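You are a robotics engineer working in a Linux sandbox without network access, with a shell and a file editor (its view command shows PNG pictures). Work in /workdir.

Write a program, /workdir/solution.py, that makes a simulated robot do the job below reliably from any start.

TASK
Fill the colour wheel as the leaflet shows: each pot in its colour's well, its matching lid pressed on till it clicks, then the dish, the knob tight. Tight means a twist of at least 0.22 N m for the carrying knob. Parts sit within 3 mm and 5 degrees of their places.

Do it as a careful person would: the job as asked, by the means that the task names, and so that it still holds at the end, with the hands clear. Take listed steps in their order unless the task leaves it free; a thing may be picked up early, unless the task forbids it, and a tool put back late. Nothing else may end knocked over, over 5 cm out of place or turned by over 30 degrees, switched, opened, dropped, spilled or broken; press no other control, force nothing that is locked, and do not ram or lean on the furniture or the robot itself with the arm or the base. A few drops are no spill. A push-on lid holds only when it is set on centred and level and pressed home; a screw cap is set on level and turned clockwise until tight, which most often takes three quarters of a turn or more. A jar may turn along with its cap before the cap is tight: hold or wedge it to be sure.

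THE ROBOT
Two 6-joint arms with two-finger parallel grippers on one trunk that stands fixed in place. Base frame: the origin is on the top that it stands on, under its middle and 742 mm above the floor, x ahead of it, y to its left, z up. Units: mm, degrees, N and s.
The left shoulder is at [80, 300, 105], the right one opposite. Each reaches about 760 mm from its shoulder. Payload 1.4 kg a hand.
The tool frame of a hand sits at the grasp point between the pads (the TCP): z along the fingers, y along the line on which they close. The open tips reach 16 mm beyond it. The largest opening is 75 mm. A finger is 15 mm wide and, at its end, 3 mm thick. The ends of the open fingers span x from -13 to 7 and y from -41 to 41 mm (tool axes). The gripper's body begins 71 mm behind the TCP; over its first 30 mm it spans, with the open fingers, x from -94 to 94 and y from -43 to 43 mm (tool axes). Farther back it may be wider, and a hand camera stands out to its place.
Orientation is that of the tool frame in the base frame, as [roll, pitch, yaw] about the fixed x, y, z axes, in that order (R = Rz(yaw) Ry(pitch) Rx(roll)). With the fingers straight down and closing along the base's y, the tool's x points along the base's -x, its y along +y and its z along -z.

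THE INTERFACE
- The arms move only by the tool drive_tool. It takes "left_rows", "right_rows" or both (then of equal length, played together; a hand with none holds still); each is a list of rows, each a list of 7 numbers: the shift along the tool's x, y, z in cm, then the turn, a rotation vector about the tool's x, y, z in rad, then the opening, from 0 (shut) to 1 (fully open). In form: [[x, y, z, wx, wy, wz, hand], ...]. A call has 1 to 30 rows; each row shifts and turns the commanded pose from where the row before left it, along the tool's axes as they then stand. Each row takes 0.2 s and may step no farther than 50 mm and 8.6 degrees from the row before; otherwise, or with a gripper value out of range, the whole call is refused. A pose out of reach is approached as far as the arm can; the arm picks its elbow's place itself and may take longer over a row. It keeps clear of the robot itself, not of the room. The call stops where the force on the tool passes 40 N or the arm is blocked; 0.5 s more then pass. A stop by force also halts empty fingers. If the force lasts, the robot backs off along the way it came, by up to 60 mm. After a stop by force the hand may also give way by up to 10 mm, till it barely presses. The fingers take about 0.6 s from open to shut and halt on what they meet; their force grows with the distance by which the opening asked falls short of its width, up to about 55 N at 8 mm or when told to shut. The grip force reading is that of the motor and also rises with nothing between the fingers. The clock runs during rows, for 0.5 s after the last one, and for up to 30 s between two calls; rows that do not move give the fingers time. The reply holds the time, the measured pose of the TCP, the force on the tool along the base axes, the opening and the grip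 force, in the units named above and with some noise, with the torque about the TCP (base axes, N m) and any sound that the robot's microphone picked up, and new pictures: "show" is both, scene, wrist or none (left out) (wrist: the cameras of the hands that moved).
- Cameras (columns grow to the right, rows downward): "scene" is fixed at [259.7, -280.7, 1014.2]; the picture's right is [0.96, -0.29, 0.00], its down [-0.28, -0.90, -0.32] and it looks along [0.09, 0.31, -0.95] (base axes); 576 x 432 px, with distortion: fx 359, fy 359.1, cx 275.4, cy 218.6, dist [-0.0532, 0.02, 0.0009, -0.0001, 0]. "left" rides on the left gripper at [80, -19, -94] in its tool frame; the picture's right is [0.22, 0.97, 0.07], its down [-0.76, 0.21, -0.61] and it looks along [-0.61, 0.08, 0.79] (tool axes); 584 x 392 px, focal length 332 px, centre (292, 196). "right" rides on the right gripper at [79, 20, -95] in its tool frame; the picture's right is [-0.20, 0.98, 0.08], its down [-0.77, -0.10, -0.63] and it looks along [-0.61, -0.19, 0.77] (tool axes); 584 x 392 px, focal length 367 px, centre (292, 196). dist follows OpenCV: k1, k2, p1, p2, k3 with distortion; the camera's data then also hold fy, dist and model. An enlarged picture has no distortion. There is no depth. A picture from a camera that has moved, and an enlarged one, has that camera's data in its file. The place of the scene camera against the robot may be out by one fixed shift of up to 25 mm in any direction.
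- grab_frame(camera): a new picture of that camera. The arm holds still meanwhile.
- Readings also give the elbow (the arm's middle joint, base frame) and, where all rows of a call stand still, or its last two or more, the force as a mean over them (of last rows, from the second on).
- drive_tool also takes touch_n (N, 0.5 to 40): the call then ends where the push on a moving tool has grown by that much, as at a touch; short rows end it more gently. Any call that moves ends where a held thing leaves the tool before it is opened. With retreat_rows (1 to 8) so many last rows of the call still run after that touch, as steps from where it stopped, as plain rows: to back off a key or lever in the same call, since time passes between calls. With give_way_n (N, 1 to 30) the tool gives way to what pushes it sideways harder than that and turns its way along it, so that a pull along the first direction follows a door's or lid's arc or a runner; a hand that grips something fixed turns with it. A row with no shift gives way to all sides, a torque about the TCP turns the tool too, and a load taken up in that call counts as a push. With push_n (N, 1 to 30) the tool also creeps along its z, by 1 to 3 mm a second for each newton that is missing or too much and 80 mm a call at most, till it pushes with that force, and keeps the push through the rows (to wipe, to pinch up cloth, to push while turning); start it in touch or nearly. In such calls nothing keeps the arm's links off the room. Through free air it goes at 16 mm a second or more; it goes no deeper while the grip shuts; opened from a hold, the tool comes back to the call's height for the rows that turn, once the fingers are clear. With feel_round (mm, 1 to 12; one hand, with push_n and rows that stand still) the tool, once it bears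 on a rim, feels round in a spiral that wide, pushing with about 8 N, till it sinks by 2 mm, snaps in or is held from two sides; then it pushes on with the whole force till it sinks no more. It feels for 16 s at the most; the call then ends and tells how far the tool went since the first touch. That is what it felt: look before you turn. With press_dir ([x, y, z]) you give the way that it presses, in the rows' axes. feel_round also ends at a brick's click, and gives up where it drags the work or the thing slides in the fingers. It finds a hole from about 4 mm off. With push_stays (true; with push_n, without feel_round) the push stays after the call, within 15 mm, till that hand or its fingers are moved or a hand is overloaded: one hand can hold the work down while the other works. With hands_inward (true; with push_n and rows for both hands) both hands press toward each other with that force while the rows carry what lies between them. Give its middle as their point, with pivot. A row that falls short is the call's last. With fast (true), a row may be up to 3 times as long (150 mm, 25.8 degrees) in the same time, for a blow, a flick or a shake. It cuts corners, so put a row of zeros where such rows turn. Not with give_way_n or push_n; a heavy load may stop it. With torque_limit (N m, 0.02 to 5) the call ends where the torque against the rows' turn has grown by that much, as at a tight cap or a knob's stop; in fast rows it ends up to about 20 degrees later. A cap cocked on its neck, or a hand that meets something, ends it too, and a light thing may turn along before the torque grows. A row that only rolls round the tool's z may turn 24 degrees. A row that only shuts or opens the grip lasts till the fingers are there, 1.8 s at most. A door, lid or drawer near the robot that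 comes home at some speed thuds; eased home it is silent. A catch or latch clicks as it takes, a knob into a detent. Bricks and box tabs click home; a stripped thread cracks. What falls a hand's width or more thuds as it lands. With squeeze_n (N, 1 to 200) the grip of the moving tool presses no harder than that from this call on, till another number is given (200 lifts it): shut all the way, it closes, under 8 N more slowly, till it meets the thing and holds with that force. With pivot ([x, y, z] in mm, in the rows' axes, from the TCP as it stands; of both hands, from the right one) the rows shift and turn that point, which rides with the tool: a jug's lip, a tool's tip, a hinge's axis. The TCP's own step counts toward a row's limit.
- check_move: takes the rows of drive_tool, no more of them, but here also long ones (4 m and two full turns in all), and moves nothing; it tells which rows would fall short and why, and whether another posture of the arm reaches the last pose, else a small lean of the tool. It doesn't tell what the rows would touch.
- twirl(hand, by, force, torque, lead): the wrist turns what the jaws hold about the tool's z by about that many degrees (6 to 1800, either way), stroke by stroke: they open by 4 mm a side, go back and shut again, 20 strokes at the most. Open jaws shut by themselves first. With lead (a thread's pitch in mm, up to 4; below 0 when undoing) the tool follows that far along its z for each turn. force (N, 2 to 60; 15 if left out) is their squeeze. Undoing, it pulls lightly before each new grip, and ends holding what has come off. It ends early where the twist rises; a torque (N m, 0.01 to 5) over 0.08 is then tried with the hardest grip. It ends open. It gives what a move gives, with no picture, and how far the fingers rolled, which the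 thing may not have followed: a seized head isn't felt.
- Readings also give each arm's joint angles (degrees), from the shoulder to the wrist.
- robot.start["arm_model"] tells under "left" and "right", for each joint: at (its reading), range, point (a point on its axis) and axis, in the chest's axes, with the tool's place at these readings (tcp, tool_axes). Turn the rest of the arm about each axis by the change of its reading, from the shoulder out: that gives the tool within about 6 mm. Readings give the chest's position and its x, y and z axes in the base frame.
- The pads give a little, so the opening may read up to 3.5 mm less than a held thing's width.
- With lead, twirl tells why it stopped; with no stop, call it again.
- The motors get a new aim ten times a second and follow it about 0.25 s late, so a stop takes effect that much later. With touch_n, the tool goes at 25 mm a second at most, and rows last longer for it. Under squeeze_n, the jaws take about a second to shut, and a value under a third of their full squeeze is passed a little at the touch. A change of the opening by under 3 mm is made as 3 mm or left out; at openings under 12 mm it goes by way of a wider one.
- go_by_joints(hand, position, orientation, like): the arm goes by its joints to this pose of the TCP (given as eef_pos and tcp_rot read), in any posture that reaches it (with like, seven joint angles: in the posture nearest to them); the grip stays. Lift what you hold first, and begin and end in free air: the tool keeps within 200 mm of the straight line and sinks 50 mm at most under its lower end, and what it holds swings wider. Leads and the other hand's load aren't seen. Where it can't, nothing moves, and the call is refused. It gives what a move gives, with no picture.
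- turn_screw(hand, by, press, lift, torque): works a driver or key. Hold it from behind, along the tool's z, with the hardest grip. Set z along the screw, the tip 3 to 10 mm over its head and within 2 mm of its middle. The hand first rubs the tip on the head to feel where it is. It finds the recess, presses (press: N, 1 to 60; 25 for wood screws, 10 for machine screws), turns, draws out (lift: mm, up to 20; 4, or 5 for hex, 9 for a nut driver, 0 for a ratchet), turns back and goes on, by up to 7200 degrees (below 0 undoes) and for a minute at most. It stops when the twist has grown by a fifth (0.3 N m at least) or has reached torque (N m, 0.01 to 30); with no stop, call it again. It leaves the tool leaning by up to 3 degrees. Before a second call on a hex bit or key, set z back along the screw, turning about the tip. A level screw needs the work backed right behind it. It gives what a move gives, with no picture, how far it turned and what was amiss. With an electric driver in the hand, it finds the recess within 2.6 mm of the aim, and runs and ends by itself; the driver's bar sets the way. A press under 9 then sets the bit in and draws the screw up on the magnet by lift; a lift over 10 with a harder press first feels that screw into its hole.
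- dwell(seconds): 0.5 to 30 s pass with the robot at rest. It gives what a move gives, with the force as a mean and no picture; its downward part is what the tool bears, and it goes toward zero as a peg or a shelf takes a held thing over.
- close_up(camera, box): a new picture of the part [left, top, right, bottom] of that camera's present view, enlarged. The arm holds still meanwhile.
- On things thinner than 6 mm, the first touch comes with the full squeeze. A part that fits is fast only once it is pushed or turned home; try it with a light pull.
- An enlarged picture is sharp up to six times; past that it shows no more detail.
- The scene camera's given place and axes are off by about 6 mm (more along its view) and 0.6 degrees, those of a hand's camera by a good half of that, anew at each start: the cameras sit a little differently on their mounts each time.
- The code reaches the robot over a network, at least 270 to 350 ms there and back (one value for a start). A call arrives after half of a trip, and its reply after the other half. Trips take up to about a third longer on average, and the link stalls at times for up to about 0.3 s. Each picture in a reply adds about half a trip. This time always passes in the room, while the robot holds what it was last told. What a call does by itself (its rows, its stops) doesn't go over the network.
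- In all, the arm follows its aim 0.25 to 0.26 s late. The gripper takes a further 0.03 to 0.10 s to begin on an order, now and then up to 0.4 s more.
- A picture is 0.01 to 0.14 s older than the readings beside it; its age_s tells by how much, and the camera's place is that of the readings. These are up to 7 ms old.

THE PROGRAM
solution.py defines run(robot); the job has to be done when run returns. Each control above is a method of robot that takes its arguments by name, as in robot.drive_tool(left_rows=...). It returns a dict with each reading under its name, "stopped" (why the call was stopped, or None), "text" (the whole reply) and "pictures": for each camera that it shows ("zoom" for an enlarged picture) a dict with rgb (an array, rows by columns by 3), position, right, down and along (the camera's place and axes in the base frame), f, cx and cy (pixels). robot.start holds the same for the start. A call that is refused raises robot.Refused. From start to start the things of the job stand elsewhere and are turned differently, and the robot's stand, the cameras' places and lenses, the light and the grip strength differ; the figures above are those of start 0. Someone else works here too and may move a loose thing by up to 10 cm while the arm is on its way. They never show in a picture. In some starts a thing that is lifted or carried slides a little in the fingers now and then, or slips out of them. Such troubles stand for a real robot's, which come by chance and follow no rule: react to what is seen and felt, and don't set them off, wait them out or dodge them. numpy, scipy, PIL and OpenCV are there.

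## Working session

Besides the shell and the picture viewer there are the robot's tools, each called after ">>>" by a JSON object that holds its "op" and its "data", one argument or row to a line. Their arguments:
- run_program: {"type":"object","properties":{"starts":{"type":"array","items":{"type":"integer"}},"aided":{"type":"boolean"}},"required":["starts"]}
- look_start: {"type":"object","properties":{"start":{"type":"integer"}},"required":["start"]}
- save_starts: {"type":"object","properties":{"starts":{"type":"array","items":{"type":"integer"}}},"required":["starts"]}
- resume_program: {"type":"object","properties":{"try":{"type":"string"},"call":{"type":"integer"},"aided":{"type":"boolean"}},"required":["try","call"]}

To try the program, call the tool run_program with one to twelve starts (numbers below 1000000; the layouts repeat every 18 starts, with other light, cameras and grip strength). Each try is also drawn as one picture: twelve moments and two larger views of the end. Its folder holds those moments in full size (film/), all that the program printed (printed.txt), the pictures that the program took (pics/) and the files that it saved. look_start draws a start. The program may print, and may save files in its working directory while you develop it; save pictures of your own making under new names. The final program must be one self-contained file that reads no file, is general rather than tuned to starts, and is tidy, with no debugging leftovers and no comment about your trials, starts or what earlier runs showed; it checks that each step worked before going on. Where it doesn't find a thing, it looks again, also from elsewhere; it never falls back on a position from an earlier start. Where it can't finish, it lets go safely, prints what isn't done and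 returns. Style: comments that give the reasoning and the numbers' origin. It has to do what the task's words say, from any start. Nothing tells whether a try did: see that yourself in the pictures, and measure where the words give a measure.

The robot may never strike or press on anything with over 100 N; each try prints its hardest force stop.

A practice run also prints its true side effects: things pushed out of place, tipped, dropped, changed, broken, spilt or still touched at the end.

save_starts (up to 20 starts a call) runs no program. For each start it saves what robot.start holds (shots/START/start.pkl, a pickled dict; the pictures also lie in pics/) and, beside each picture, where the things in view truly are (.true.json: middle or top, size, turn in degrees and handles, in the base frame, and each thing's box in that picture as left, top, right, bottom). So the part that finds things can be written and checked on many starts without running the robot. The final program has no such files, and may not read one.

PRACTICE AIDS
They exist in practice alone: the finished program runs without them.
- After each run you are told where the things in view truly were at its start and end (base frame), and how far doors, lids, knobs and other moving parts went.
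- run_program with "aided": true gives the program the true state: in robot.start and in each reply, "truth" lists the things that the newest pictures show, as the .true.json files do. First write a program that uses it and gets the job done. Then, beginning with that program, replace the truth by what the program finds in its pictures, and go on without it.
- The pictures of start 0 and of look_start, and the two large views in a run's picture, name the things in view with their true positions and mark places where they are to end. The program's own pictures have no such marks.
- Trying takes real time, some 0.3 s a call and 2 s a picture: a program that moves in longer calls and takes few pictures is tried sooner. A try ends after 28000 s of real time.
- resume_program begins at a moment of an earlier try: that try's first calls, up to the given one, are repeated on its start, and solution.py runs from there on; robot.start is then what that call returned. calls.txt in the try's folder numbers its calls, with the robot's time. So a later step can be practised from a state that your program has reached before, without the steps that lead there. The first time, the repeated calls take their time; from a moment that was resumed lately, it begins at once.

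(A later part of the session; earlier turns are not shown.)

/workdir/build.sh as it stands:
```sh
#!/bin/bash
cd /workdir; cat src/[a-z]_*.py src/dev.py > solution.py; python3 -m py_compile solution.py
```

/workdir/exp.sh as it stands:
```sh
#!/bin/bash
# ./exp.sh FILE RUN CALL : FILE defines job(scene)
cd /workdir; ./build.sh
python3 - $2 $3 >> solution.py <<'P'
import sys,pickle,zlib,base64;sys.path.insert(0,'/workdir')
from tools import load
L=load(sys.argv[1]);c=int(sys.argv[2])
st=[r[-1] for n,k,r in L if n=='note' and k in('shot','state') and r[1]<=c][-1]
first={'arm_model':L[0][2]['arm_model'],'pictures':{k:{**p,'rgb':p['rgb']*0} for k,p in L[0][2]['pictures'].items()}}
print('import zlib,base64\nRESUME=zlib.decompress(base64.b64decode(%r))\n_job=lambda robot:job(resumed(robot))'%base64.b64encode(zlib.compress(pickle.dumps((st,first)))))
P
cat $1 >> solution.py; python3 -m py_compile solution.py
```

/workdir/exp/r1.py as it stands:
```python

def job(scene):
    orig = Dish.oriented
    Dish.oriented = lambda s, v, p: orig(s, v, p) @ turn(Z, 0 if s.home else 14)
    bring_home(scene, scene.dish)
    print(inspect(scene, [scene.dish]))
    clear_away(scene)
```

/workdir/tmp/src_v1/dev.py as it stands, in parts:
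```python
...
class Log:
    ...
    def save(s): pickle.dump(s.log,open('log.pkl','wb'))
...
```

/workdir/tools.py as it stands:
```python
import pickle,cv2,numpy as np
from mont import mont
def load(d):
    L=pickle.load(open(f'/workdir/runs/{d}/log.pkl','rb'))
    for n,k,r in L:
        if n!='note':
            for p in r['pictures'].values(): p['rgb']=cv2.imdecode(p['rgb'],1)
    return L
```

>>> {"op": "resume_program", "data": {
  "try": "047_start195",
  "call": 460
}}

```text
start 195: the program ran to its end; ended at 1126 s after 0 calls; force stops 1, the hardest at 41 N; side effects: none; picture: runs/054_start195/film.png
truly, at the start (base frame, mm): red paint pot middle [616.0, 145.0, 28.0], turned 68.0 degrees; orange paint pot middle [310.0, 65.0, 28.0], turned -81.0 degrees; yellow paint pot middle [497.0, 363.0, 28.0], turned -10.0 degrees; green paint pot middle [361.0, 249.0, 28.0], turned 48.0 degrees; teal paint pot middle [455.0, 292.0, 28.0], turned 153.0 degrees; blue paint pot middle [498.0, 213.0, 28.0], turned 159.0 degrees; purple paint pot middle [523.0, 272.0, 28.0], turned -173.0 degrees; pink paint pot middle [300.0, 189.0, 28.0], turned 159.0 degrees; mixing dish middle [602.0, -232.0, 21.0], turned -164.0 degrees; red pot lid middle [354.0, -252.0, 16.0], turned 172.0 degrees; orange pot lid middle [331.0, -86.0, 16.0], turned 130.0 degrees; yellow pot lid middle [616.0, -39.0, 16.0], turned 40.0 degrees; green pot lid middle [392.0, -95.0, 16.0], turned 173.0 degrees; teal pot lid middle [437.0, -275.0, 16.0], turned 73.0 degrees; blue pot lid middle [455.0, -192.0, 16.0], turned -175.0 degrees; purple pot lid middle [357.0, -321.0, 16.0], turned -141.0 degrees
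truly, at the end (base frame, mm): red paint pot middle [545.0, 71.0, 44.0], turned 31.0 degrees; orange paint pot middle [529.0, 10.0, 44.0], turned -89.0 degrees; yellow paint pot middle [474.0, -21.0, 44.0], turned -48.0 degrees; green paint pot middle [413.0, -3.0, 44.0], turned 8.0 degrees; teal paint pot middle [382.0, 51.0, 44.0], turned 91.0 degrees; blue paint pot middle [400.0, 112.0, 44.0], turned 108.0 degrees; purple paint pot middle [454.0, 144.0, 44.0], turned -151.0 degrees; pink paint pot middle [515.0, 126.0, 44.0], turned 155.0 degrees; mixing dish middle [603.0, -232.0, 21.0], turned -164.0 degrees; red pot lid middle [545.0, 71.0, 62.0], turned 172.0 degrees; orange pot lid middle [529.0, 10.0, 62.0], turned 135.0 degrees; yellow pot lid middle [474.0, -21.0, 62.0], turned 15.0 degrees; teal pot lid middle [382.0, 51.0, 62.0], turned 154.0 degrees; purple pot lid middle [454.0, 144.0, 62.0], turned -101.0 degrees; pink pot lid middle [515.0, 126.0, 62.0], turned 131.0 degrees; carrying knob middle [448.0, -342.0, 12.0], turned 115.0 degrees
CRASH base)
    ~~~~~~~~~~^^^^^^^^^^^^^^^^^^^
  File "solution.py", line 1974, in bring_home
    if not thing.base.home:
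           ^^^^^^^^^^^^^^^
AttributeError: 'NoneType' object has no attribute 'home'
```

```bash
cd /workdir && R=$(ls runs | tail -1); grep -v "stops so far" runs/$R/notes.txt | cut -c1-150 | tail -60
```

```text
[0 1126s] resumed [-0. -0.1 0.1 -0.1 0. 0. ]
[0 1126s] resumed [-0.3 -0.1 0.3 -0.2 0.2 0.1]
[0 1126s] Traceback (most recent call last):
  File "solution.py", line 2071, in run
    try: _job(LOG)
         ~~~~^^^^^
  File "solution.py", line 2081, in <lambda>
    _job=lambda robot:job(resumed(robot))
                      ~~~^^^^^^^^^^^^^^^^
  File "solution.py", line 2086, in job
    bring_home(scene, scene.dish)
    ~~~~~~~~~~^^^^^^^^^^^^^^^^^^^
  File "solution.py", line 1975, in bring_home
    bring_home(scene, thing.base)
    ~~~~~~~~~~^^^^^^^^^^^^^^^^^^^
  File "solution.py", line 1974, in bring_home
    if not thing.base.home:
           ^^^^^^^^^^^^^^^
AttributeError: 'NoneType' object has no attribute 'home'

[0 1126s] cpu 0.99
```

```bash
cd /workdir && sed -i 's/    orig = Dish.oriented/    scene.wheel.home = True\n    orig = Dish.oriented/' exp/r1.py && ./exp.sh exp/r1.py 047_start195 460
```

```text
(no output)
```

>>> {"op": "resume_program", "data": {
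  "try": "047_start195",
  "call": 460
}}

```text
start 195: the program ran to its end; ended at 1219 s after 39 calls; force stops 0; side effects: none; picture: runs/055_start195/film.png
truly, at the start (base frame, mm): red paint pot middle [616.0, 145.0, 28.0], turned 68.0 degrees; orange paint pot middle [310.0, 65.0, 28.0], turned -81.0 degrees; yellow paint pot middle [497.0, 363.0, 28.0], turned -10.0 degrees; green paint pot middle [361.0, 249.0, 28.0], turned 48.0 degrees; teal paint pot middle [455.0, 292.0, 28.0], turned 153.0 degrees; blue paint pot middle [498.0, 213.0, 28.0], turned 159.0 degrees; purple paint pot middle [523.0, 272.0, 28.0], turned -173.0 degrees; pink paint pot middle [300.0, 189.0, 28.0], turned 159.0 degrees; mixing dish middle [602.0, -232.0, 21.0], turned -164.0 degrees; red pot lid middle [354.0, -252.0, 16.0], turned 172.0 degrees; orange pot lid middle [331.0, -86.0, 16.0], turned 130.0 degrees; yellow pot lid middle [616.0, -39.0, 16.0], turned 40.0 degrees; green pot lid middle [392.0, -95.0, 16.0], turned 173.0 degrees; teal pot lid middle [437.0, -275.0, 16.0], turned 73.0 degrees; blue pot lid middle [455.0, -192.0, 16.0], turned -175.0 degrees; purple pot lid middle [357.0, -321.0, 16.0], turned -141.0 degrees
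truly, at the end (base frame, mm): red paint pot middle [545.0, 71.0, 44.0], turned 31.0 degrees; orange paint pot middle [529.0, 10.0, 44.0], turned -89.0 degrees; yellow paint pot middle [474.0, -21.0, 44.0], turned -48.0 degrees; green paint pot middle [413.0, -3.0, 44.0], turned 8.0 degrees; teal paint pot middle [382.0, 51.0, 44.0], turned 91.0 degrees; blue paint pot middle [400.0, 112.0, 44.0], turned 108.0 degrees; purple paint pot middle [454.0, 144.0, 44.0], turned -151.0 degrees; pink paint pot middle [515.0, 126.0, 44.0], turned 155.0 degrees; mixing dish middle [463.0, 61.0, 90.0], turned -127.0 degrees; red pot lid middle [545.0, 71.0, 62.0], turned 172.0 degrees; orange pot lid middle [529.0, 10.0, 62.0], turned 135.0 degrees; yellow pot lid middle [474.0, -21.0, 62.0], turned 15.0 degrees; green pot lid middle [413.0, -3.0, 62.0], turned -146.0 degrees; teal pot lid middle [382.0, 51.0, 62.0], turned 154.0 degrees; blue pot lid middle [400.0, 112.0, 62.0], turned -145.0 degrees; purple pot lid middle [454.0, 144.0, 62.0], turned -101.0 degrees
[]
```

```bash
cd /workdir && R=$(ls runs | tail -1); grep -v "stops so far" runs/$R/notes.txt | cut -c1-150 | tail -60
```

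```text
[0 1126s] resumed [-0. -0.1 0.1 -0.1 0. 0. ]
[0 1126s] resumed [-0.3 -0.1 0.3 -0.2 0.2 0.1]
[0 1126s]   plan dish  cost 4.32 direct 4.32 stops 1
[2 1133s]    wheel [-1.3 1.4 -0.1 0.2 -0.6 -0.4] 0.52
[2 1133s]   plan dish  cost 3.48 direct 3.48 stops 1
[4 1139s]    see dish 0.85 [-0.4 1.4 -0.8] at [ 101.7 -309.9 -0.2] tilt 0.54
[4 1139s]    FLIP dish
[4 1139s]   plan dish  cost 3.67 direct 3.67 stops 1
[4 1139s]  take dish right [ 6. 35. 87. 16. 4. 7.] pitch 42.53 lean 0.0 tilt 0.54
[6 1143s]    down [ 0.9 -0. 1. -0.1 -0.1 0.2]
[8 1146s]    shut 30.3 31.18
[10 1149s]    hold [-0. 0.4 -0.3 0. -0.2 -0. ] 0 [0.8, 0.69, 0.7, 0.09, 0.11]
[10 1149s]   plan dish held cost 2.26 direct 2.26 stops 1
[10 1149s]  put dish final [43. 31. 76. 31. -5. -5.]
[12 1155s]   aside [-155.9 90. 0. ] 0.35 3.93
[13 1161s]    hold [-0. -0. 0. -0. -0. 0.] 0 [0.69, 0.59, 0.59, 0.1, 0.05]
[13 1161s]    wheel [ 7.3 -3.7 -0.6 0.1 -0.8 -0.2] 0.53
[14 1167s]    hold [ 0. -0. -0. -0. 0. 0.] 0 [0.72, 0.62, 0.62, 0.12, 0.05]
[15 1169s]    hold [-0. 0. 0. 0. -0. -0.] 0 [0.75, 0.65, 0.65, 0.09, 0.13]
[15 1169s]   levelled [-2.6 -2.1 -4.6 -0.5 0.9 0.1]
[16 1171s]    hold [ 0. 0. 0. -0. 0. 0.] 0 [0.72, 0.62, 0.62, 0.14, 0.05]
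[16 1171s]   poised 0 [-0.3 0. 7.2 -0.1 0.7] [0. 0. 0.]
[18 1179s]    hold [ 0. -0. 0.1 -0. -0.2 0. ] 0 [0.75, 0.65, 0.65, 0.09, 0.05]
[18 1179s]   peck [-0. -0.4 -0.1 -0.1 0.4] seen -0.1 [-5. -4.3 5.3]
[22 1185s]    wheel [-0.1 -0.4 -0.1 0.3 -0.4 -0.2] 0.72
[22 1185s]   check dish [-0.1 0. -0. -0. -0.1 -0. ] 0.54 0.08
[24 1188s]    wheel [-0.5 0.6 0.5 0.3 -0.6 -0. ] 0.74
[24 1188s] ribs 14.0
[24 1188s]  take dish right [43. 32. 74. 32. -5. -5.] pitch 41.91 lean 0.27 tilt 0.64
[26 1192s]    down [ 1.9 1.1 5.2 0.4 -0.7 0. ]
[29 1197s]    shut 30.6 31.18
[34 1204s]    wheel [-1.4 -0.2 0.3 0.4 -0.4 0.6] 0.66
[34 1204s]   check dish [-0.1 -0. -0.1 0.1 -0.1 -0. ] 0.56 0.1
[36 1207s]    wheel [ 0.5 -0.6 -0.1 0.4 -0.5 -0.1] 0.73
[36 1207s] ribs -0.5
[38 1213s]    wheel [ 0.5 0.7 1.1 0.3 -0.6 -0. ] 0.63
[38 1213s]   check dish [-0.5 -0.2 0.2 -0.3 0.3 -0. ] 0.7 0.29
[39 1218s] cpu 4.27
```

```bash
cd /workdir && cat > tmp/s88.py <<'E'
from lib import *
L=load('055_start195')
for n,k,r in L[1:]:
    if n!='note' and 16<=r['call']<=34: print(r['call'],len(k.get('right_rows',[])),{a:b for a,b in k.items() if 'rows' not in a and a!='press_dir'},r['right_eef_pos'],r['right_ft_force'],r['right_width'],r['stopped'])
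E
./py tmp/s88.py; grep -n "FLIP" src/*.py
```

```text
16 3 {'show': 'wrist'} [463.4, 55.2, 147.3] [-5.5, -4.4, -4.3] 30.2 None
17 25 {'push_n': 4, 'show': 'wrist'} [463.9, 55.7, 107.4] [-6.8, -6.3, -1.0] 30.2 None
18 5 {'push_n': 4, 'show': 'wrist'} [463.9, 55.6, 106.9] [-7.1, -6.2, 0.8] 30.2 None
19 2 {} [467.8, 59.7, 108.4] [-4.5, -3.1, -1.3] 41.2 None
20 5 {} [470.8, 61.0, 150.3] [-2.8, -3.5, -1.5] 41.2 None
21 2 {} [470.0, 60.1, 150.7] [-0.9, -0.9, -0.2] 75.0 None
22 1 {'show': 'wrist'} [470.0, 60.1, 150.7] [-1.5, 0.5, -0.7] 75.0 None
23 2 {} [464.9, 56.6, 145.2] [3.0, 3.8, 0.3] 75.0 None
24 1 {'show': 'wrist'} [464.4, 56.1, 144.8] [2.8, 3.0, 1.5] 75.0 None
25 3 {} [461.3, 52.3, 131.6] [3.4, 3.1, 1.6] 47.1 None
26 6 {'touch_n': 8} [465.7, 56.8, 112.1] [1.5, 1.5, 1.9] 47.1 None
27 3 {} [464.6, 57.2, 107.4] [-0.7, 0.3, -1.0] 47.1 None
28 2 {} [464.4, 56.4, 107.2] [3.1, 2.9, 0.4] 47.1 None
29 2 {} [464.4, 56.7, 107.7] [3.6, 3.8, 1.7] 30.6 None
30 5 {} [465.6, 54.6, 107.7] [-4.7, -2.3, -0.4] 30.6 None
31 2 {} [465.6, 54.7, 108.6] [-3.2, -1.2, -1.7] 41.5 None
32 5 {} [466.2, 54.1, 151.0] [-2.5, -2.8, -1.8] 41.5 None
33 2 {} [465.3, 54.5, 152.1] [-2.9, -1.7, -2.1] 75.0 None
34 1 {'show': 'wrist'} [465.3, 54.5, 152.1] [-3.0, -3.2, -3.2] 75.0 None
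src/e_scene.py:320:                    note("   FLIP", thing.name) if thing.pose is not pose else None
```

```bash
cd /workdir && cat > tmp/s89.py <<'E'
import cv2,glob,numpy as np
from multiprocessing import Pool
cv2.setNumThreads(1)
ref=cv2.imread('runs/051_start220/film.png')
H0=cv2.getPerspectiveTransform(np.float32([[360,594],[501,659],[433,765],[319,690]]),np.float32([[0,0],[620,0],[620,480],[0,480]]))
ref=cv2.warpPerspective(ref,H0,(620,480))
def feats(im): return cv2.SIFT_create().detectAndCompute(cv2.cvtColor(im,6),None)
def best(d,ref):
    kr,dr=feats(ref);out=[]
    fs=sorted(glob.glob(d+'/pics/*.png'))
    for f in fs[:30]+fs[30::4]:
        im=cv2.imread(f);k,de=feats(im)
        if de is None or len(k)<20: continue
        m=[a for a,b in cv2.BFMatcher().knnMatch(de,dr,k=2) if a.distance<.8*b.distance]
        if len(m)<12: continue
        H,ok=cv2.findHomography(np.float32([k[a.queryIdx].pt for a in m]),np.float32([kr[a.trainIdx].pt for a in m]),cv2.RANSAC,5)
        if H is None: continue
        n=len({m[i].trainIdx for i in np.nonzero(ok)[0]})
        if n<14: continue
        w=cv2.warpPerspective(im,H,(620,480),flags=cv2.INTER_CUBIC)
        vis=(w[50:260].max(-1)>70).mean()
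        out.append((n*vis**12,w))
    return max(out,key=lambda x:x[0])[1] if out else ref*0
ref=best('runs/051_start220',ref)
def one(d):
    w=best(d,ref)[40:260].copy();cv2.putText(w,d[-3:],(3,130),0,.6,(0,0,255),2);return w
with Pool(4) as P: o=P.map(one,sorted(glob.glob('runs/05[123]_*')))
cv2.imwrite('tmp/a.png',np.vstack([np.hstack(o[i:i+3]) for i in range(0,18,3)]))
E
./py tmp/s89.py
```

```text
(no output)
```

View /workdir/tmp/a.png

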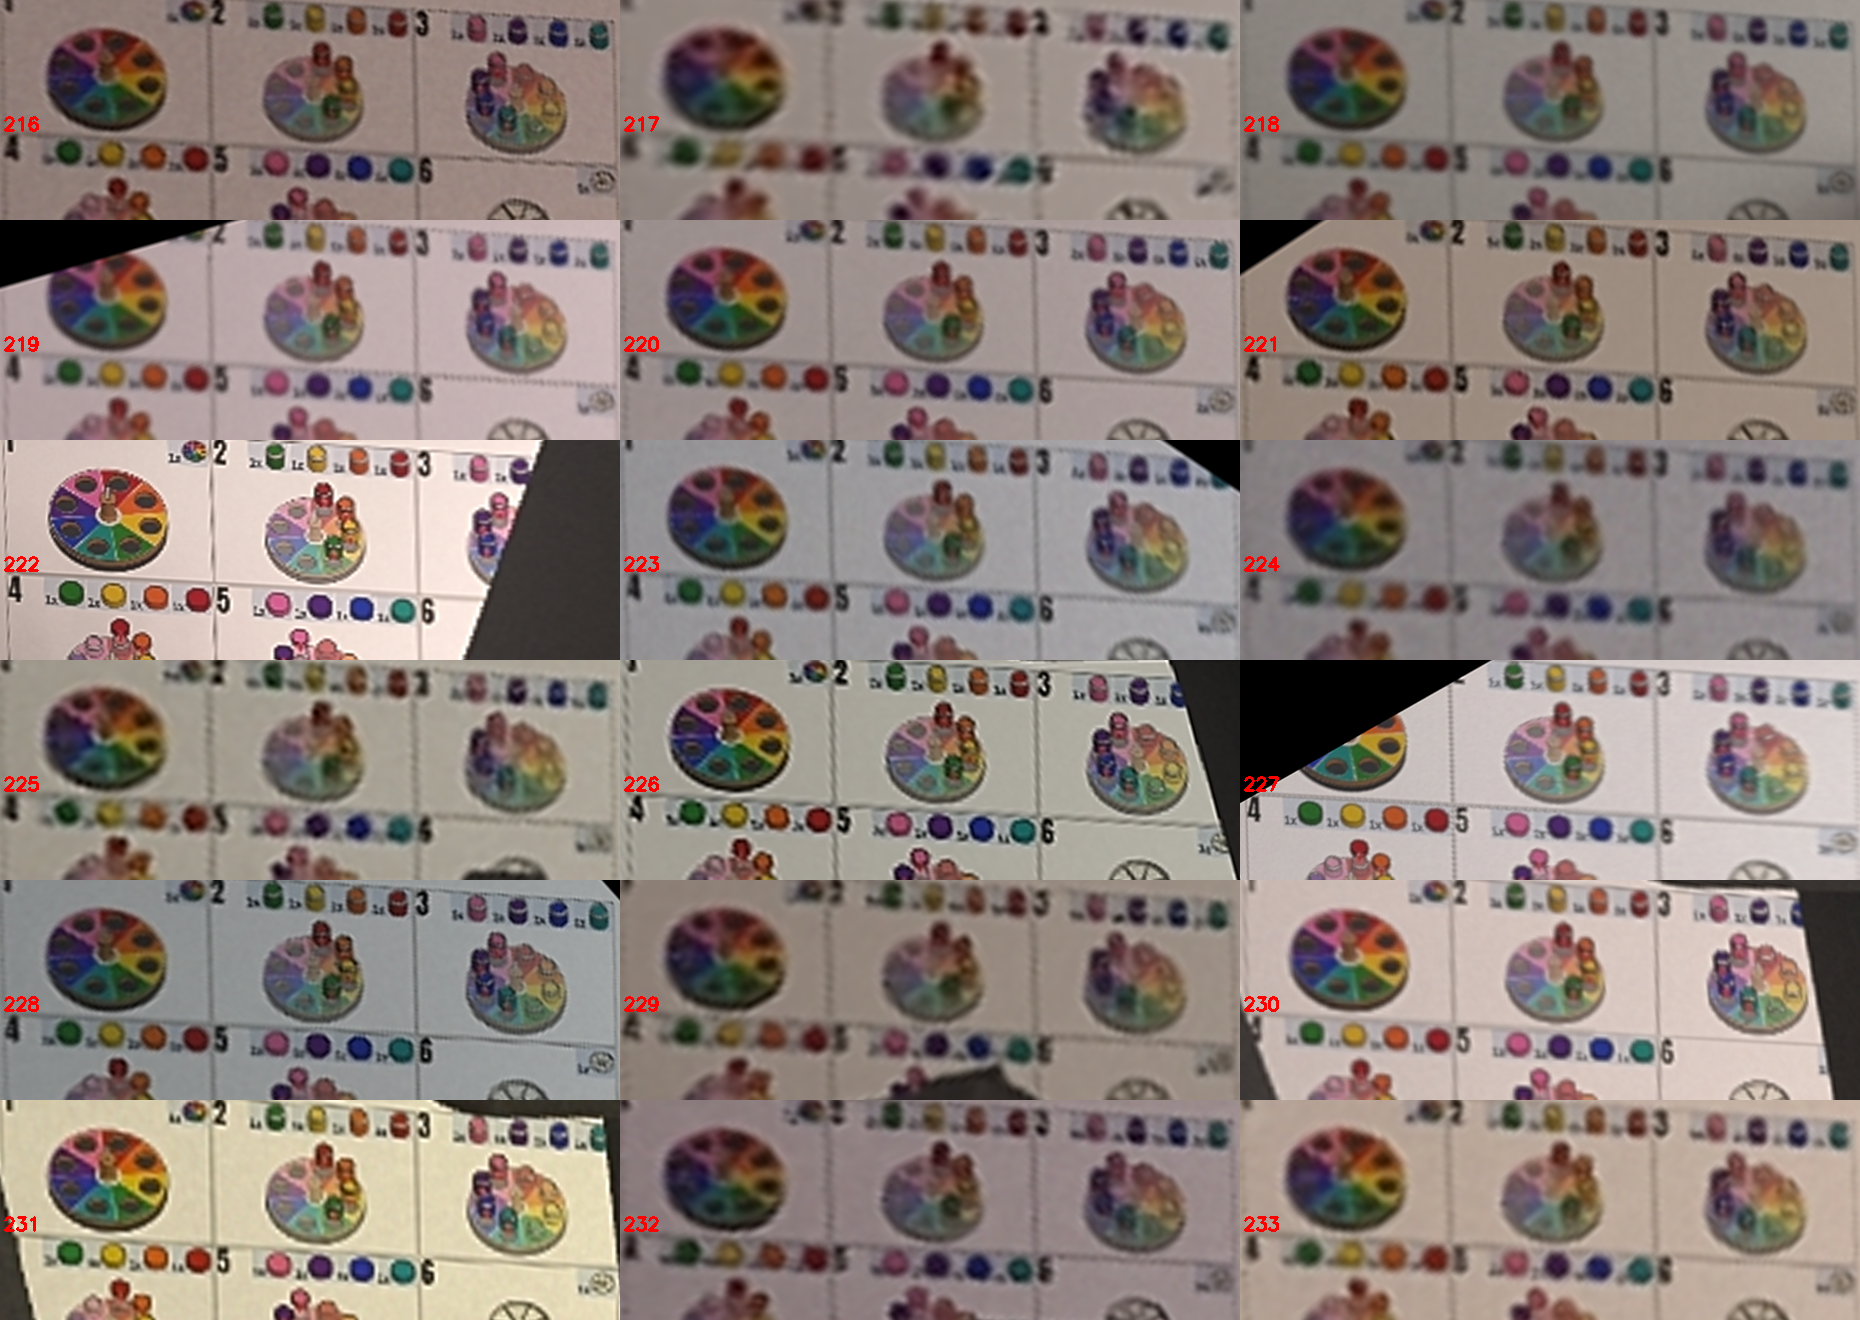

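```bash
cd /workdir && ./py final.py | tail -3 && cp solution.py final_v2.py && diff final_v1.py final_v2.py | grep '^>' | cut -c1-160; grep -nE "note\(|shot\(|pickle|open\(" solution.py
```

```text
unused arg sketch eye
unused arg measure_together eye
undefined set() lines 1991 longest 146
>     def oriented(self, view, pose):
>         """This pose, with what the outline leaves open (the way up, the turn) taken from a close view."""
>     def turning(self, pose):
>         """The turn about its axis that this pose lacks to match its place."""
>         lack = heading(self.place[:3, 0]) - heading(pose[:3, 0])
>         return self.PERIOD and (lack + self.PERIOD / 2) % self.PERIOD - self.PERIOD / 2
>     def oriented(self, view, pose):
>         # From low down, the hub hides the far side of the rim.
>         shown = (eye[2] > 17) & ((eye[2] > 50) | (angle(AROUND, -eye * [1, 1, 0]) > 22))
>         return [cylinder_end(eye, 74, 4, -1, WHITE), ring(75, 15.8, -AROUND, WHITE, shown),
>                 ring(71.5, 15.8, AROUND, WHITE, shown), ring(4.35, 23.4, AROUND, WHITE, eye[2] > 30)[::2]]
>     def oriented(self, view, pose):
>         """The leaflet shows the ribs pointing at the wells. Their tops, 10.2 up, are thin bright lines."""
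>         pixels = view.pixels(apply(pose, self.scale * (np.arange(30, 60, 3)[:, None, None] * spoke(headings) + 10.2 * Z)))
>         ridges = -gaussian_filter1d(sample(view.rgb, pixels) @ WHITE, 3, order=2, mode="wrap")
>                     thing.pose = thing.oriented(self.unblocked(view, thing, pose), pose)
>         arm.hold = hold
>     goal = arm.load.place @ shift(height * Z)
>     tilting = np.degrees(np.cross(arm.held[:3, 2], goal[:3, 2]))
>     return np.r_[(goal - arm.held)[:3, 3], tilting[:2], arm.load.turning(arm.held)]
> def square_up(scene, arm):
>     """Turns the dish on the post until its ribs point at the wells. They show well only with the hand raised."""
>     dish = arm.load
>     for _ in range(3):
>         tool = arm.tool
>         leave(scene, arm)
>         travel(scene, arm, arm.posture(raised(tool, HOVER)))
>         view = arm.look()
>         find_wheel(scene, view)
>         pose, _ = scene.measure_together([dish], view, [4, 4, 2, 1, 1, 1], 5)
>         turning = dish.turning(dish.oriented(view, pose))
>         if abs(turning) < 2.5:  # half of the 5 degrees allowed; the view errs by about 1
>             return
>         come_down(arm, dish, tool)
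>         shut_on(arm, dish)
>         arm.line(swung(arm.tool, arm.held[:3, 3], turning), rest=1)
> 
> 
>     if arm.load is scene.dish:
>         square_up(scene, arm)
```

>>> {"op": "run_program", "data": {
  "starts": [234,235,236,237,238,239]
}}

```text
start 234: the program ran to its end; ended at 1788 s after 647 calls; force stops 0; side effects: none; picture: runs/056_start234/film.png
truly, at the start (base frame, mm): red paint pot middle [316.0, 421.0, 28.0], turned 111.0 degrees; orange paint pot middle [560.0, -34.0, 28.0], turned 131.0 degrees; yellow paint pot middle [565.0, 414.0, 28.0], turned -124.0 degrees; green paint pot middle [234.0, 264.0, 23.0], turned -141.0 degrees; teal paint pot middle [381.0, 430.0, 28.0], turned 18.0 degrees; blue paint pot middle [400.0, 296.0, 28.0], turned 40.0 degrees; purple paint pot middle [206.0, 370.0, 22.0], turned -53.0 degrees; pink paint pot middle [285.0, 99.0, 28.0], turned -50.0 degrees; mixing dish middle [593.0, -210.0, 21.0], turned 144.0 degrees; red pot lid middle [414.0, -213.0, 16.0], turned 38.0 degrees; green pot lid middle [364.0, -244.0, 16.0], turned 16.0 degrees; teal pot lid middle [507.0, -45.0, 16.0], turned -4.0 degrees; blue pot lid middle [617.0, -39.0, 16.0], turned 156.0 degrees; purple pot lid middle [413.0, -116.0, 16.0], turned 138.0 degrees; pink pot lid middle [288.0, 7.0, 13.0], turned 178.0 degrees; carrying knob middle [399.0, 349.0, 23.0], turned 146.0 degrees
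truly, at the end (base frame, mm): red paint pot middle [549.0, 127.0, 44.0], turned 50.0 degrees; orange paint pot middle [536.0, 66.0, 44.0], turned 122.0 degrees; yellow paint pot middle [482.0, 32.0, 44.0], turned -164.0 degrees; green paint pot middle [422.0, 46.0, 44.0], turned 134.0 degrees; teal paint pot middle [388.0, 97.0, 44.0], turned -43.0 degrees; mixing dish middle [469.0, 113.0, 90.0], turned 146.0 degrees; red pot lid middle [549.0, 127.0, 62.0], turned 58.0 degrees; orange pot lid middle [536.0, 66.0, 62.0], turned 98.0 degrees; yellow pot lid middle [482.0, 32.0, 62.0], turned 15.0 degrees; green pot lid middle [422.0, 46.0, 62.0], turned 24.0 degrees; teal pot lid middle [388.0, 97.0, 62.0], turned 47.0 degrees; blue pot lid middle [401.0, 159.0, 62.0], turned -163.0 degrees; purple pot lid middle [454.0, 192.0, 62.0], turned 169.0 degrees; pink pot lid middle [515.0, 179.0, 62.0], turned -60.0 degrees; carrying knob middle [468.0, 112.0, 116.0], turned 52.0 degrees
Trying again, as the green pot is not where it was.
Trying again, as the purple pot is not where it was.
The colour wheel is filled and its knob is tight.

start 235: the program ran to its end; ended at 1619 s after 615 calls; force stops 0; side effects: none; picture: runs/056_start235/film.png
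truly, at the start (base frame, mm): red paint pot middle [589.0, 294.0, 25.0], turned 54.0 degrees; orange paint pot middle [366.0, 316.0, 25.0], turned 150.0 degrees; yellow paint pot middle [515.0, 188.0, 25.0], turned 130.0 degrees; green paint pot middle [576.0, -270.0, 25.0], turned 75.0 degrees; teal paint pot middle [400.0, 237.0, 25.0], turned 177.0 degrees; blue paint pot middle [402.0, 119.0, 25.0], turned 139.0 degrees; purple paint pot middle [586.0, 228.0, 25.0], turned -68.0 degrees; pink paint pot middle [622.0, 3.0, 25.0], turned -45.0 degrees; mixing dish middle [489.0, -364.0, 18.0], turned -143.0 degrees; red pot lid middle [397.0, -268.0, 13.0], turned 177.0 degrees; orange pot lid middle [193.0, -327.0, 8.0], turned 163.0 degrees; yellow pot lid middle [306.0, 22.0, 13.0], turned 124.0 degrees; green pot lid middle [374.0, -342.0, 13.0], turned -173.0 degrees; blue pot lid middle [464.0, -247.0, 13.0], turned 27.0 degrees; purple pot lid middle [217.0, -412.0, 13.0], turned 4.0 degrees; pink pot lid middle [377.0, -426.0, 13.0], turned 60.0 degrees
truly, at the end (base frame, mm): orange paint pot middle [502.0, -137.0, 41.0], turned 77.0 degrees; yellow paint pot middle [439.0, -149.0, 41.0], turned 79.0 degrees; green paint pot middle [387.0, -113.0, 41.0], turned 93.0 degrees; teal paint pot middle [375.0, -51.0, 41.0], turned 150.0 degrees; blue paint pot middle [411.0, 2.0, 41.0], turned 160.0 degrees; mixing dish middle [456.0, -68.0, 88.0], turned -102.0 degrees; orange pot lid middle [502.0, -137.0, 60.0], turned 113.0 degrees; yellow pot lid middle [439.0, -149.0, 60.0], turned 62.0 degrees; green pot lid middle [387.0, -113.0, 60.0], turned -113.0 degrees; teal pot lid middle [375.0, -51.0, 60.0], turned 113.0 degrees; blue pot lid middle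 [411.0, 2.0, 60.0], turned 88.0 degrees; carrying knob middle [456.0, -67.0, 114.0], turned 19.0 degrees
The colour wheel is filled and its knob is tight.

start 236: the program ran to its end; ended at 2459 s after 831 calls; force stops 0; side effects: none; picture: runs/056_start236/film.png
truly, at the start (base frame, mm): red paint pot middle [329.0, -125.0, 24.0], turned 126.0 degrees; orange paint pot middle [200.0, 229.0, 24.0], turned 165.0 degrees; yellow paint pot middle [232.0, 375.0, 24.0], turned 127.0 degrees; green paint pot middle [247.0, 289.0, 24.0], turned 129.0 degrees; teal paint pot middle [333.0, 168.0, 24.0], turned 124.0 degrees; blue paint pot middle [425.0, 349.0, 24.0], turned 99.0 degrees; purple paint pot middle [318.0, 372.0, 24.0], turned 26.0 degrees; pink paint pot middle [498.0, 228.0, 24.0], turned 80.0 degrees; mixing dish middle [395.0, -319.0, 18.0], turned -166.0 degrees; red pot lid middle [248.0, -287.0, 12.0], turned -42.0 degrees; orange pot lid middle [493.0, -120.0, 12.0], turned 112.0 degrees; yellow pot lid middle [180.0, 1.0, 12.0], turned -178.0 degrees; green pot lid middle [189.0, -92.0, 12.0], turned 14.0 degrees; teal pot lid middle [138.0, -225.0, 7.0], turned 84.0 degrees; blue pot lid middle [238.0, -367.0, 12.0], turned -35.0 degrees; purple pot lid middle [159.0, 114.0, 6.0], turned -65.0 degrees
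truly, at the end (base frame, mm): orange paint pot middle [404.0, -40.0, 39.0], turned 124.0 degrees; yellow paint pot middle [348.0, -60.0, 39.0], turned -4.0 degrees; green paint pot middle [294.0, -33.0, 39.0], turned 59.0 degrees; teal paint pot middle [275.0, 23.0, 39.0], turned 64.0 degrees; blue paint pot middle [302.0, 77.0, 39.0], turned 49.0 degrees; mixing dish middle [353.0, 19.0, 84.0], turned -129.0 degrees; orange pot lid middle [404.0, -40.0, 57.0], turned 173.0 degrees; yellow pot lid middle [348.0, -60.0, 57.0], turned -108.0 degrees; green pot lid middle [294.0, -33.0, 57.0], turned 73.0 degrees; teal pot lid middle [275.0, 23.0, 57.0], turned 177.0 degrees; blue pot lid middle [302.0, 77.0, 57.0], turned 68.0 degrees; purple pot lid middle [358.0, 96.0, 57.0], turned -92.0 degrees; carrying knob middle [331.0, -27.0, 93.0], turned 174.0 degrees
Trying again, as the yellow lid slipped out.
Trying again, as the purple lid did not click.
Trying again, as the purple lid did not click.
Trying again, as the fingers missed the knob.
Trying again, as the knob is not where it was.
Trying again, as the knob is out of the hands' reach.
Trying again, as the knob is out of the hands' reach.
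Trying again, as the knob is out of the hands' reach.
Trying again, as the knob is not where it was.
Trying again, as the knob is out of the hands' reach.
Trying again, as the knob is not where it was.
Trying again, as the knob is not where it was.
Trying again, as the fingers missed the knob.
Trying again, as the fingers missed the knob.
Trying again, as the fingers missed the knob.
Trying again, as the fingers missed the knob.
Trying again, as the fingers missed the knob.
Trying again, as the fingers missed the knob.
Trying again, as the fingers missed the knob.
Trying again, as the fingers missed the knob.
Trying again, as the fingers missed the knob.
Stopped, as the knob could not be put in its place. Not done: knob.

start 237: the program ran to its end; ended at 31 s after 11 calls; force stops 0; side effects: none; picture: runs/056_start237/film.png
truly, at the start (base frame, mm): red paint pot middle [496.0, 408.0, 28.0], turned -114.0 degrees; orange paint pot middle [280.0, 421.0, 28.0], turned -147.0 degrees; yellow paint pot middle [288.0, 181.0, 28.0], turned 122.0 degrees; green paint pot middle [234.0, 312.0, 21.0], turned -176.0 degrees; teal paint pot middle [615.0, 302.0, 28.0], turned 2.0 degrees; blue paint pot middle [462.0, 448.0, 28.0], turned 59.0 degrees; purple paint pot middle [336.0, 140.0, 28.0], turned -19.0 degrees; pink paint pot middle [657.0, -44.0, 28.0], turned -37.0 degrees; mixing dish middle [567.0, -228.0, 21.0], turned -93.0 degrees; red pot lid middle [436.0, -236.0, 16.0], turned 29.0 degrees; orange pot lid middle [332.0, -302.0, 12.0], turned 103.0 degrees; yellow pot lid middle [344.0, -219.0, 16.0], turned -19.0 degrees; green pot lid middle [416.0, -135.0, 16.0], turned 144.0 degrees; teal pot lid middle [492.0, -74.0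, 16.0], turned 27.0 degrees; blue pot lid middle [336.0, -136.0, 16.0], turned 128.0 degrees; purple pot lid middle [294.0, 43.0, 16.0], turned -159.0 degrees
truly, at the end (base frame, mm): red paint pot middle [496.0, 408.0, 28.0], turned -114.0 degrees; orange paint pot middle [280.0, 421.0, 28.0], turned -147.0 degrees; green paint pot middle [234.0, 312.0, 21.0], turned -176.0 degrees; teal paint pot middle [615.0, 302.0, 28.0], turned 2.0 degrees; blue paint pot middle [462.0, 448.0, 28.0], turned 59.0 degrees; purple paint pot middle [336.0, 140.0, 28.0], turned -19.0 degrees; pink paint pot middle [657.0, -44.0, 28.0], turned -37.0 degrees; mixing dish middle [567.0, -228.0, 21.0], turned -93.0 degrees; red pot lid middle [436.0, -236.0, 16.0], turned 29.0 degrees; orange pot lid middle [332.0, -302.0, 12.0], turned 103.0 degrees; yellow pot lid middle [344.0, -219.0, 16.0], turned -19.0 degrees; green pot lid middle [416.0, -135.0, 16.0], turned 144.0 degrees; teal pot lid middle [492.0, -74.0, 16.0], turned 27.0 degrees; blue pot lid middle [336.0, -136.0, 16.0], turned 128.0 degrees; purple pot lid middle [294.0, 43.0, 16.0], turned -159.0 degrees; pink pot lid middle [315.0, -59.0, 16.0], turned 100.0 degrees
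Stopped, as the wheel was not found. Not done: red pot, orange pot, yellow pot, green pot, teal pot, blue pot, purple pot, pink pot, red lid, orange lid, yellow lid, green lid, teal lid, blue lid, purple lid, pink lid, dish, knob.

start 238: the program ran to its end; ended at 432 s after 135 calls; force stops 0; side effects: none; picture: runs/056_start238/film.png
truly, at the start (base frame, mm): red paint pot middle [401.0, 325.0, 21.0], turned 160.0 degrees; orange paint pot middle [279.0, 341.0, 21.0], turned -91.0 degrees; yellow paint pot middle [520.0, 40.0, 21.0], turned 82.0 degrees; green paint pot middle [158.0, 300.0, 15.0], turned -24.0 degrees; teal paint pot middle [313.0, 259.0, 21.0], turned -118.0 degrees; blue paint pot middle [525.0, 258.0, 21.0], turned 8.0 degrees; pink paint pot middle [386.0, 507.0, 9.0], turned 62.0 degrees; mixing dish middle [518.0, -128.0, 15.0], turned 111.0 degrees; red pot lid middle [207.0, 188.0, 9.0], turned -45.0 degrees; orange pot lid middle [226.0, -283.0, 3.0], turned 97.0 degrees; yellow pot lid middle [365.0, -60.0, 9.0], turned -162.0 degrees; green pot lid middle [367.0, -212.0, 9.0], turned -80.0 degrees; teal pot lid middle [228.0, 27.0, 9.0], turned 35.0 degrees; blue pot lid middle [214.0, 128.0, 9.0], turned 149.0 degrees; purple pot lid middle [262.0, -123.0, 9.0], turned -80.0 degrees; pink pot lid middle [354.0, -122.0, 9.0], turned -69.0 degrees
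truly, at the end (base frame, mm): red paint pot middle [461.0, 120.0, 37.0], turned 130.0 degrees; orange paint pot middle [445.0, 62.0, 37.0], turned -112.0 degrees; yellow paint pot middle [392.0, 31.0, 37.0], turned 62.0 degrees; green paint pot middle [158.0, 300.0, 15.0], turned -24.0 degrees; teal paint pot middle [313.0, 259.0, 21.0], turned -118.0 degrees; blue paint pot middle [525.0, 258.0, 21.0], turned 8.0 degrees; purple paint pot middle [233.0, 508.0, 11.0], turned -173.0 degrees; pink paint pot middle [386.0, 507.0, 9.0], turned 62.0 degrees; mixing dish middle [518.0, -128.0, 15.0], turned 111.0 degrees; red pot lid middle [207.0, 188.0, 9.0], turned -45.0 degrees; orange pot lid middle [226.0, -283.0, 3.0], turned 97.0 degrees; yellow pot lid middle [365.0, -60.0, 9.0], turned -162.0 degrees; green pot lid middle [367.0, -212.0, 9.0], turned -80.0 degrees; teal pot lid middle [228.0, 27.0, 9.0], turned 35.0 degrees; blue pot lid middle [214.0, 128.0, 9.0], turned 149.0 degrees; purple pot lid middle [262.0, -123.0, 9.0], turned -80.0 degrees
Trying again, as the robot was in its own way.
Stopped, as the robot was in its own way. Not done: green pot, teal pot, blue pot, purple pot, pink pot, red lid, orange lid, yellow lid, green lid, teal lid, blue lid, purple lid, pink lid, dish, knob.

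start 239: the program ran to its end; ended at 1664 s after 628 calls; force stops 0; side effects: none; picture: runs/056_start239/film.png
truly, at the start (base frame, mm): red paint pot middle [343.0, 375.0, 29.0], turned 134.0 degrees; orange paint pot middle [230.0, -54.0, 18.0], turned -92.0 degrees; yellow paint pot middle [366.0, 308.0, 29.0], turned -131.0 degrees; green paint pot middle [491.0, 314.0, 29.0], turned 58.0 degrees; teal paint pot middle [493.0, 370.0, 29.0], turned 17.0 degrees; blue paint pot middle [628.0, 262.0, 29.0], turned 101.0 degrees; purple paint pot middle [278.0, 167.0, 29.0], turned 43.0 degrees; pink paint pot middle [401.0, 205.0, 29.0], turned -167.0 degrees; mixing dish middle [465.0, -192.0, 22.0], turned 126.0 degrees; red pot lid middle [356.0, -188.0, 17.0], turned 172.0 degrees; orange pot lid middle [279.0, -375.0, 13.0], turned -169.0 degrees; yellow pot lid middle [286.0, -252.0, 17.0], turned -20.0 degrees; green pot lid middle [344.0, -257.0, 17.0], turned 37.0 degrees; teal pot lid middle [292.0, -112.0, 17.0], turned 130.0 degrees; blue pot lid middle [527.0, -336.0, 17.0], turned -38.0 degrees; purple pot lid middle [445.0, -301.0, 17.0], turned -9.0 degrees
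truly, at the end (base frame, mm): green paint pot middle [393.0, -40.0, 44.0], turned -22.0 degrees; teal paint pot middle [373.0, 15.0, 44.0], turned -13.0 degrees; blue paint pot middle [398.0, 68.0, 44.0], turned 69.0 degrees; purple paint pot middle [454.0, 89.0, 44.0], turned 43.0 degrees; pink paint pot middle [509.0, 64.0, 44.0], turned -177.0 degrees; mixing dish middle [451.0, 12.0, 88.0], turned 132.0 degrees; red pot lid middle [528.0, 8.0, 61.0], turned -158.0 degrees; orange pot lid middle [503.0, -45.0, 61.0], turned -68.0 degrees; yellow pot lid middle [447.0, -66.0, 61.0], turned -1.0 degrees; green pot lid middle [393.0, -40.0, 61.0], turned 88.0 degrees; teal pot lid middle [373.0, 15.0, 61.0], turned 129.0 degrees; blue pot lid middle [398.0, 68.0, 61.0], turned 11.0 degrees; purple pot lid middle [454.0, 89.0, 61.0], turned 12.0 degrees; pink pot lid middle [509.0, 64.0, 61.0], turned -127.0 degrees; carrying knob middle [451.0, 11.0, 112.0], turned 125.0 degrees
The colour wheel is filled and its knob is tight.
```

```bash
cd /workdir; ls runs/056_start237/pics/*.png; cat > tmp/pm.py <<'E'
# ./py tmp/pm.py RUN from to step cols scale
from PIL import Image, ImageDraw
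import glob,sys
run=sys.argv[1];a,b,st,cols=map(int,sys.argv[2:6]);k=float(sys.argv[6])
fs=sorted([f for f in glob.glob(f'runs/{run}/pics/*.png') if a<=int(f.split('/')[-1].split('_')[0])<=b],key=lambda f:int(f.split('/')[-1].split('_')[0]))[::st]
w,h=int(584*k),int(392*k)
W=Image.new('RGB',(cols*w,-(-len(fs)//cols)*h))
for i,f in enumerate(fs):
    im=Image.open(f).resize((w,h));ImageDraw.Draw(im).text((3,3),f.split('/')[-1],fill='red');W.paste(im,(i%cols*w,i//cols*h))
W.save('tmp/a.png');print(len(fs))
E
./py tmp/pm.py 056_start237 0 99 1 3 0.8
```

```text
runs/056_start237/pics/000_left.png
runs/056_start237/pics/000_right.png
runs/056_start237/pics/000_scene.png
runs/056_start237/pics/005_left.png
runs/056_start237/pics/008_left.png
runs/056_start237/pics/010_left.png
runs/056_start237/pics/013_left.png
7
```

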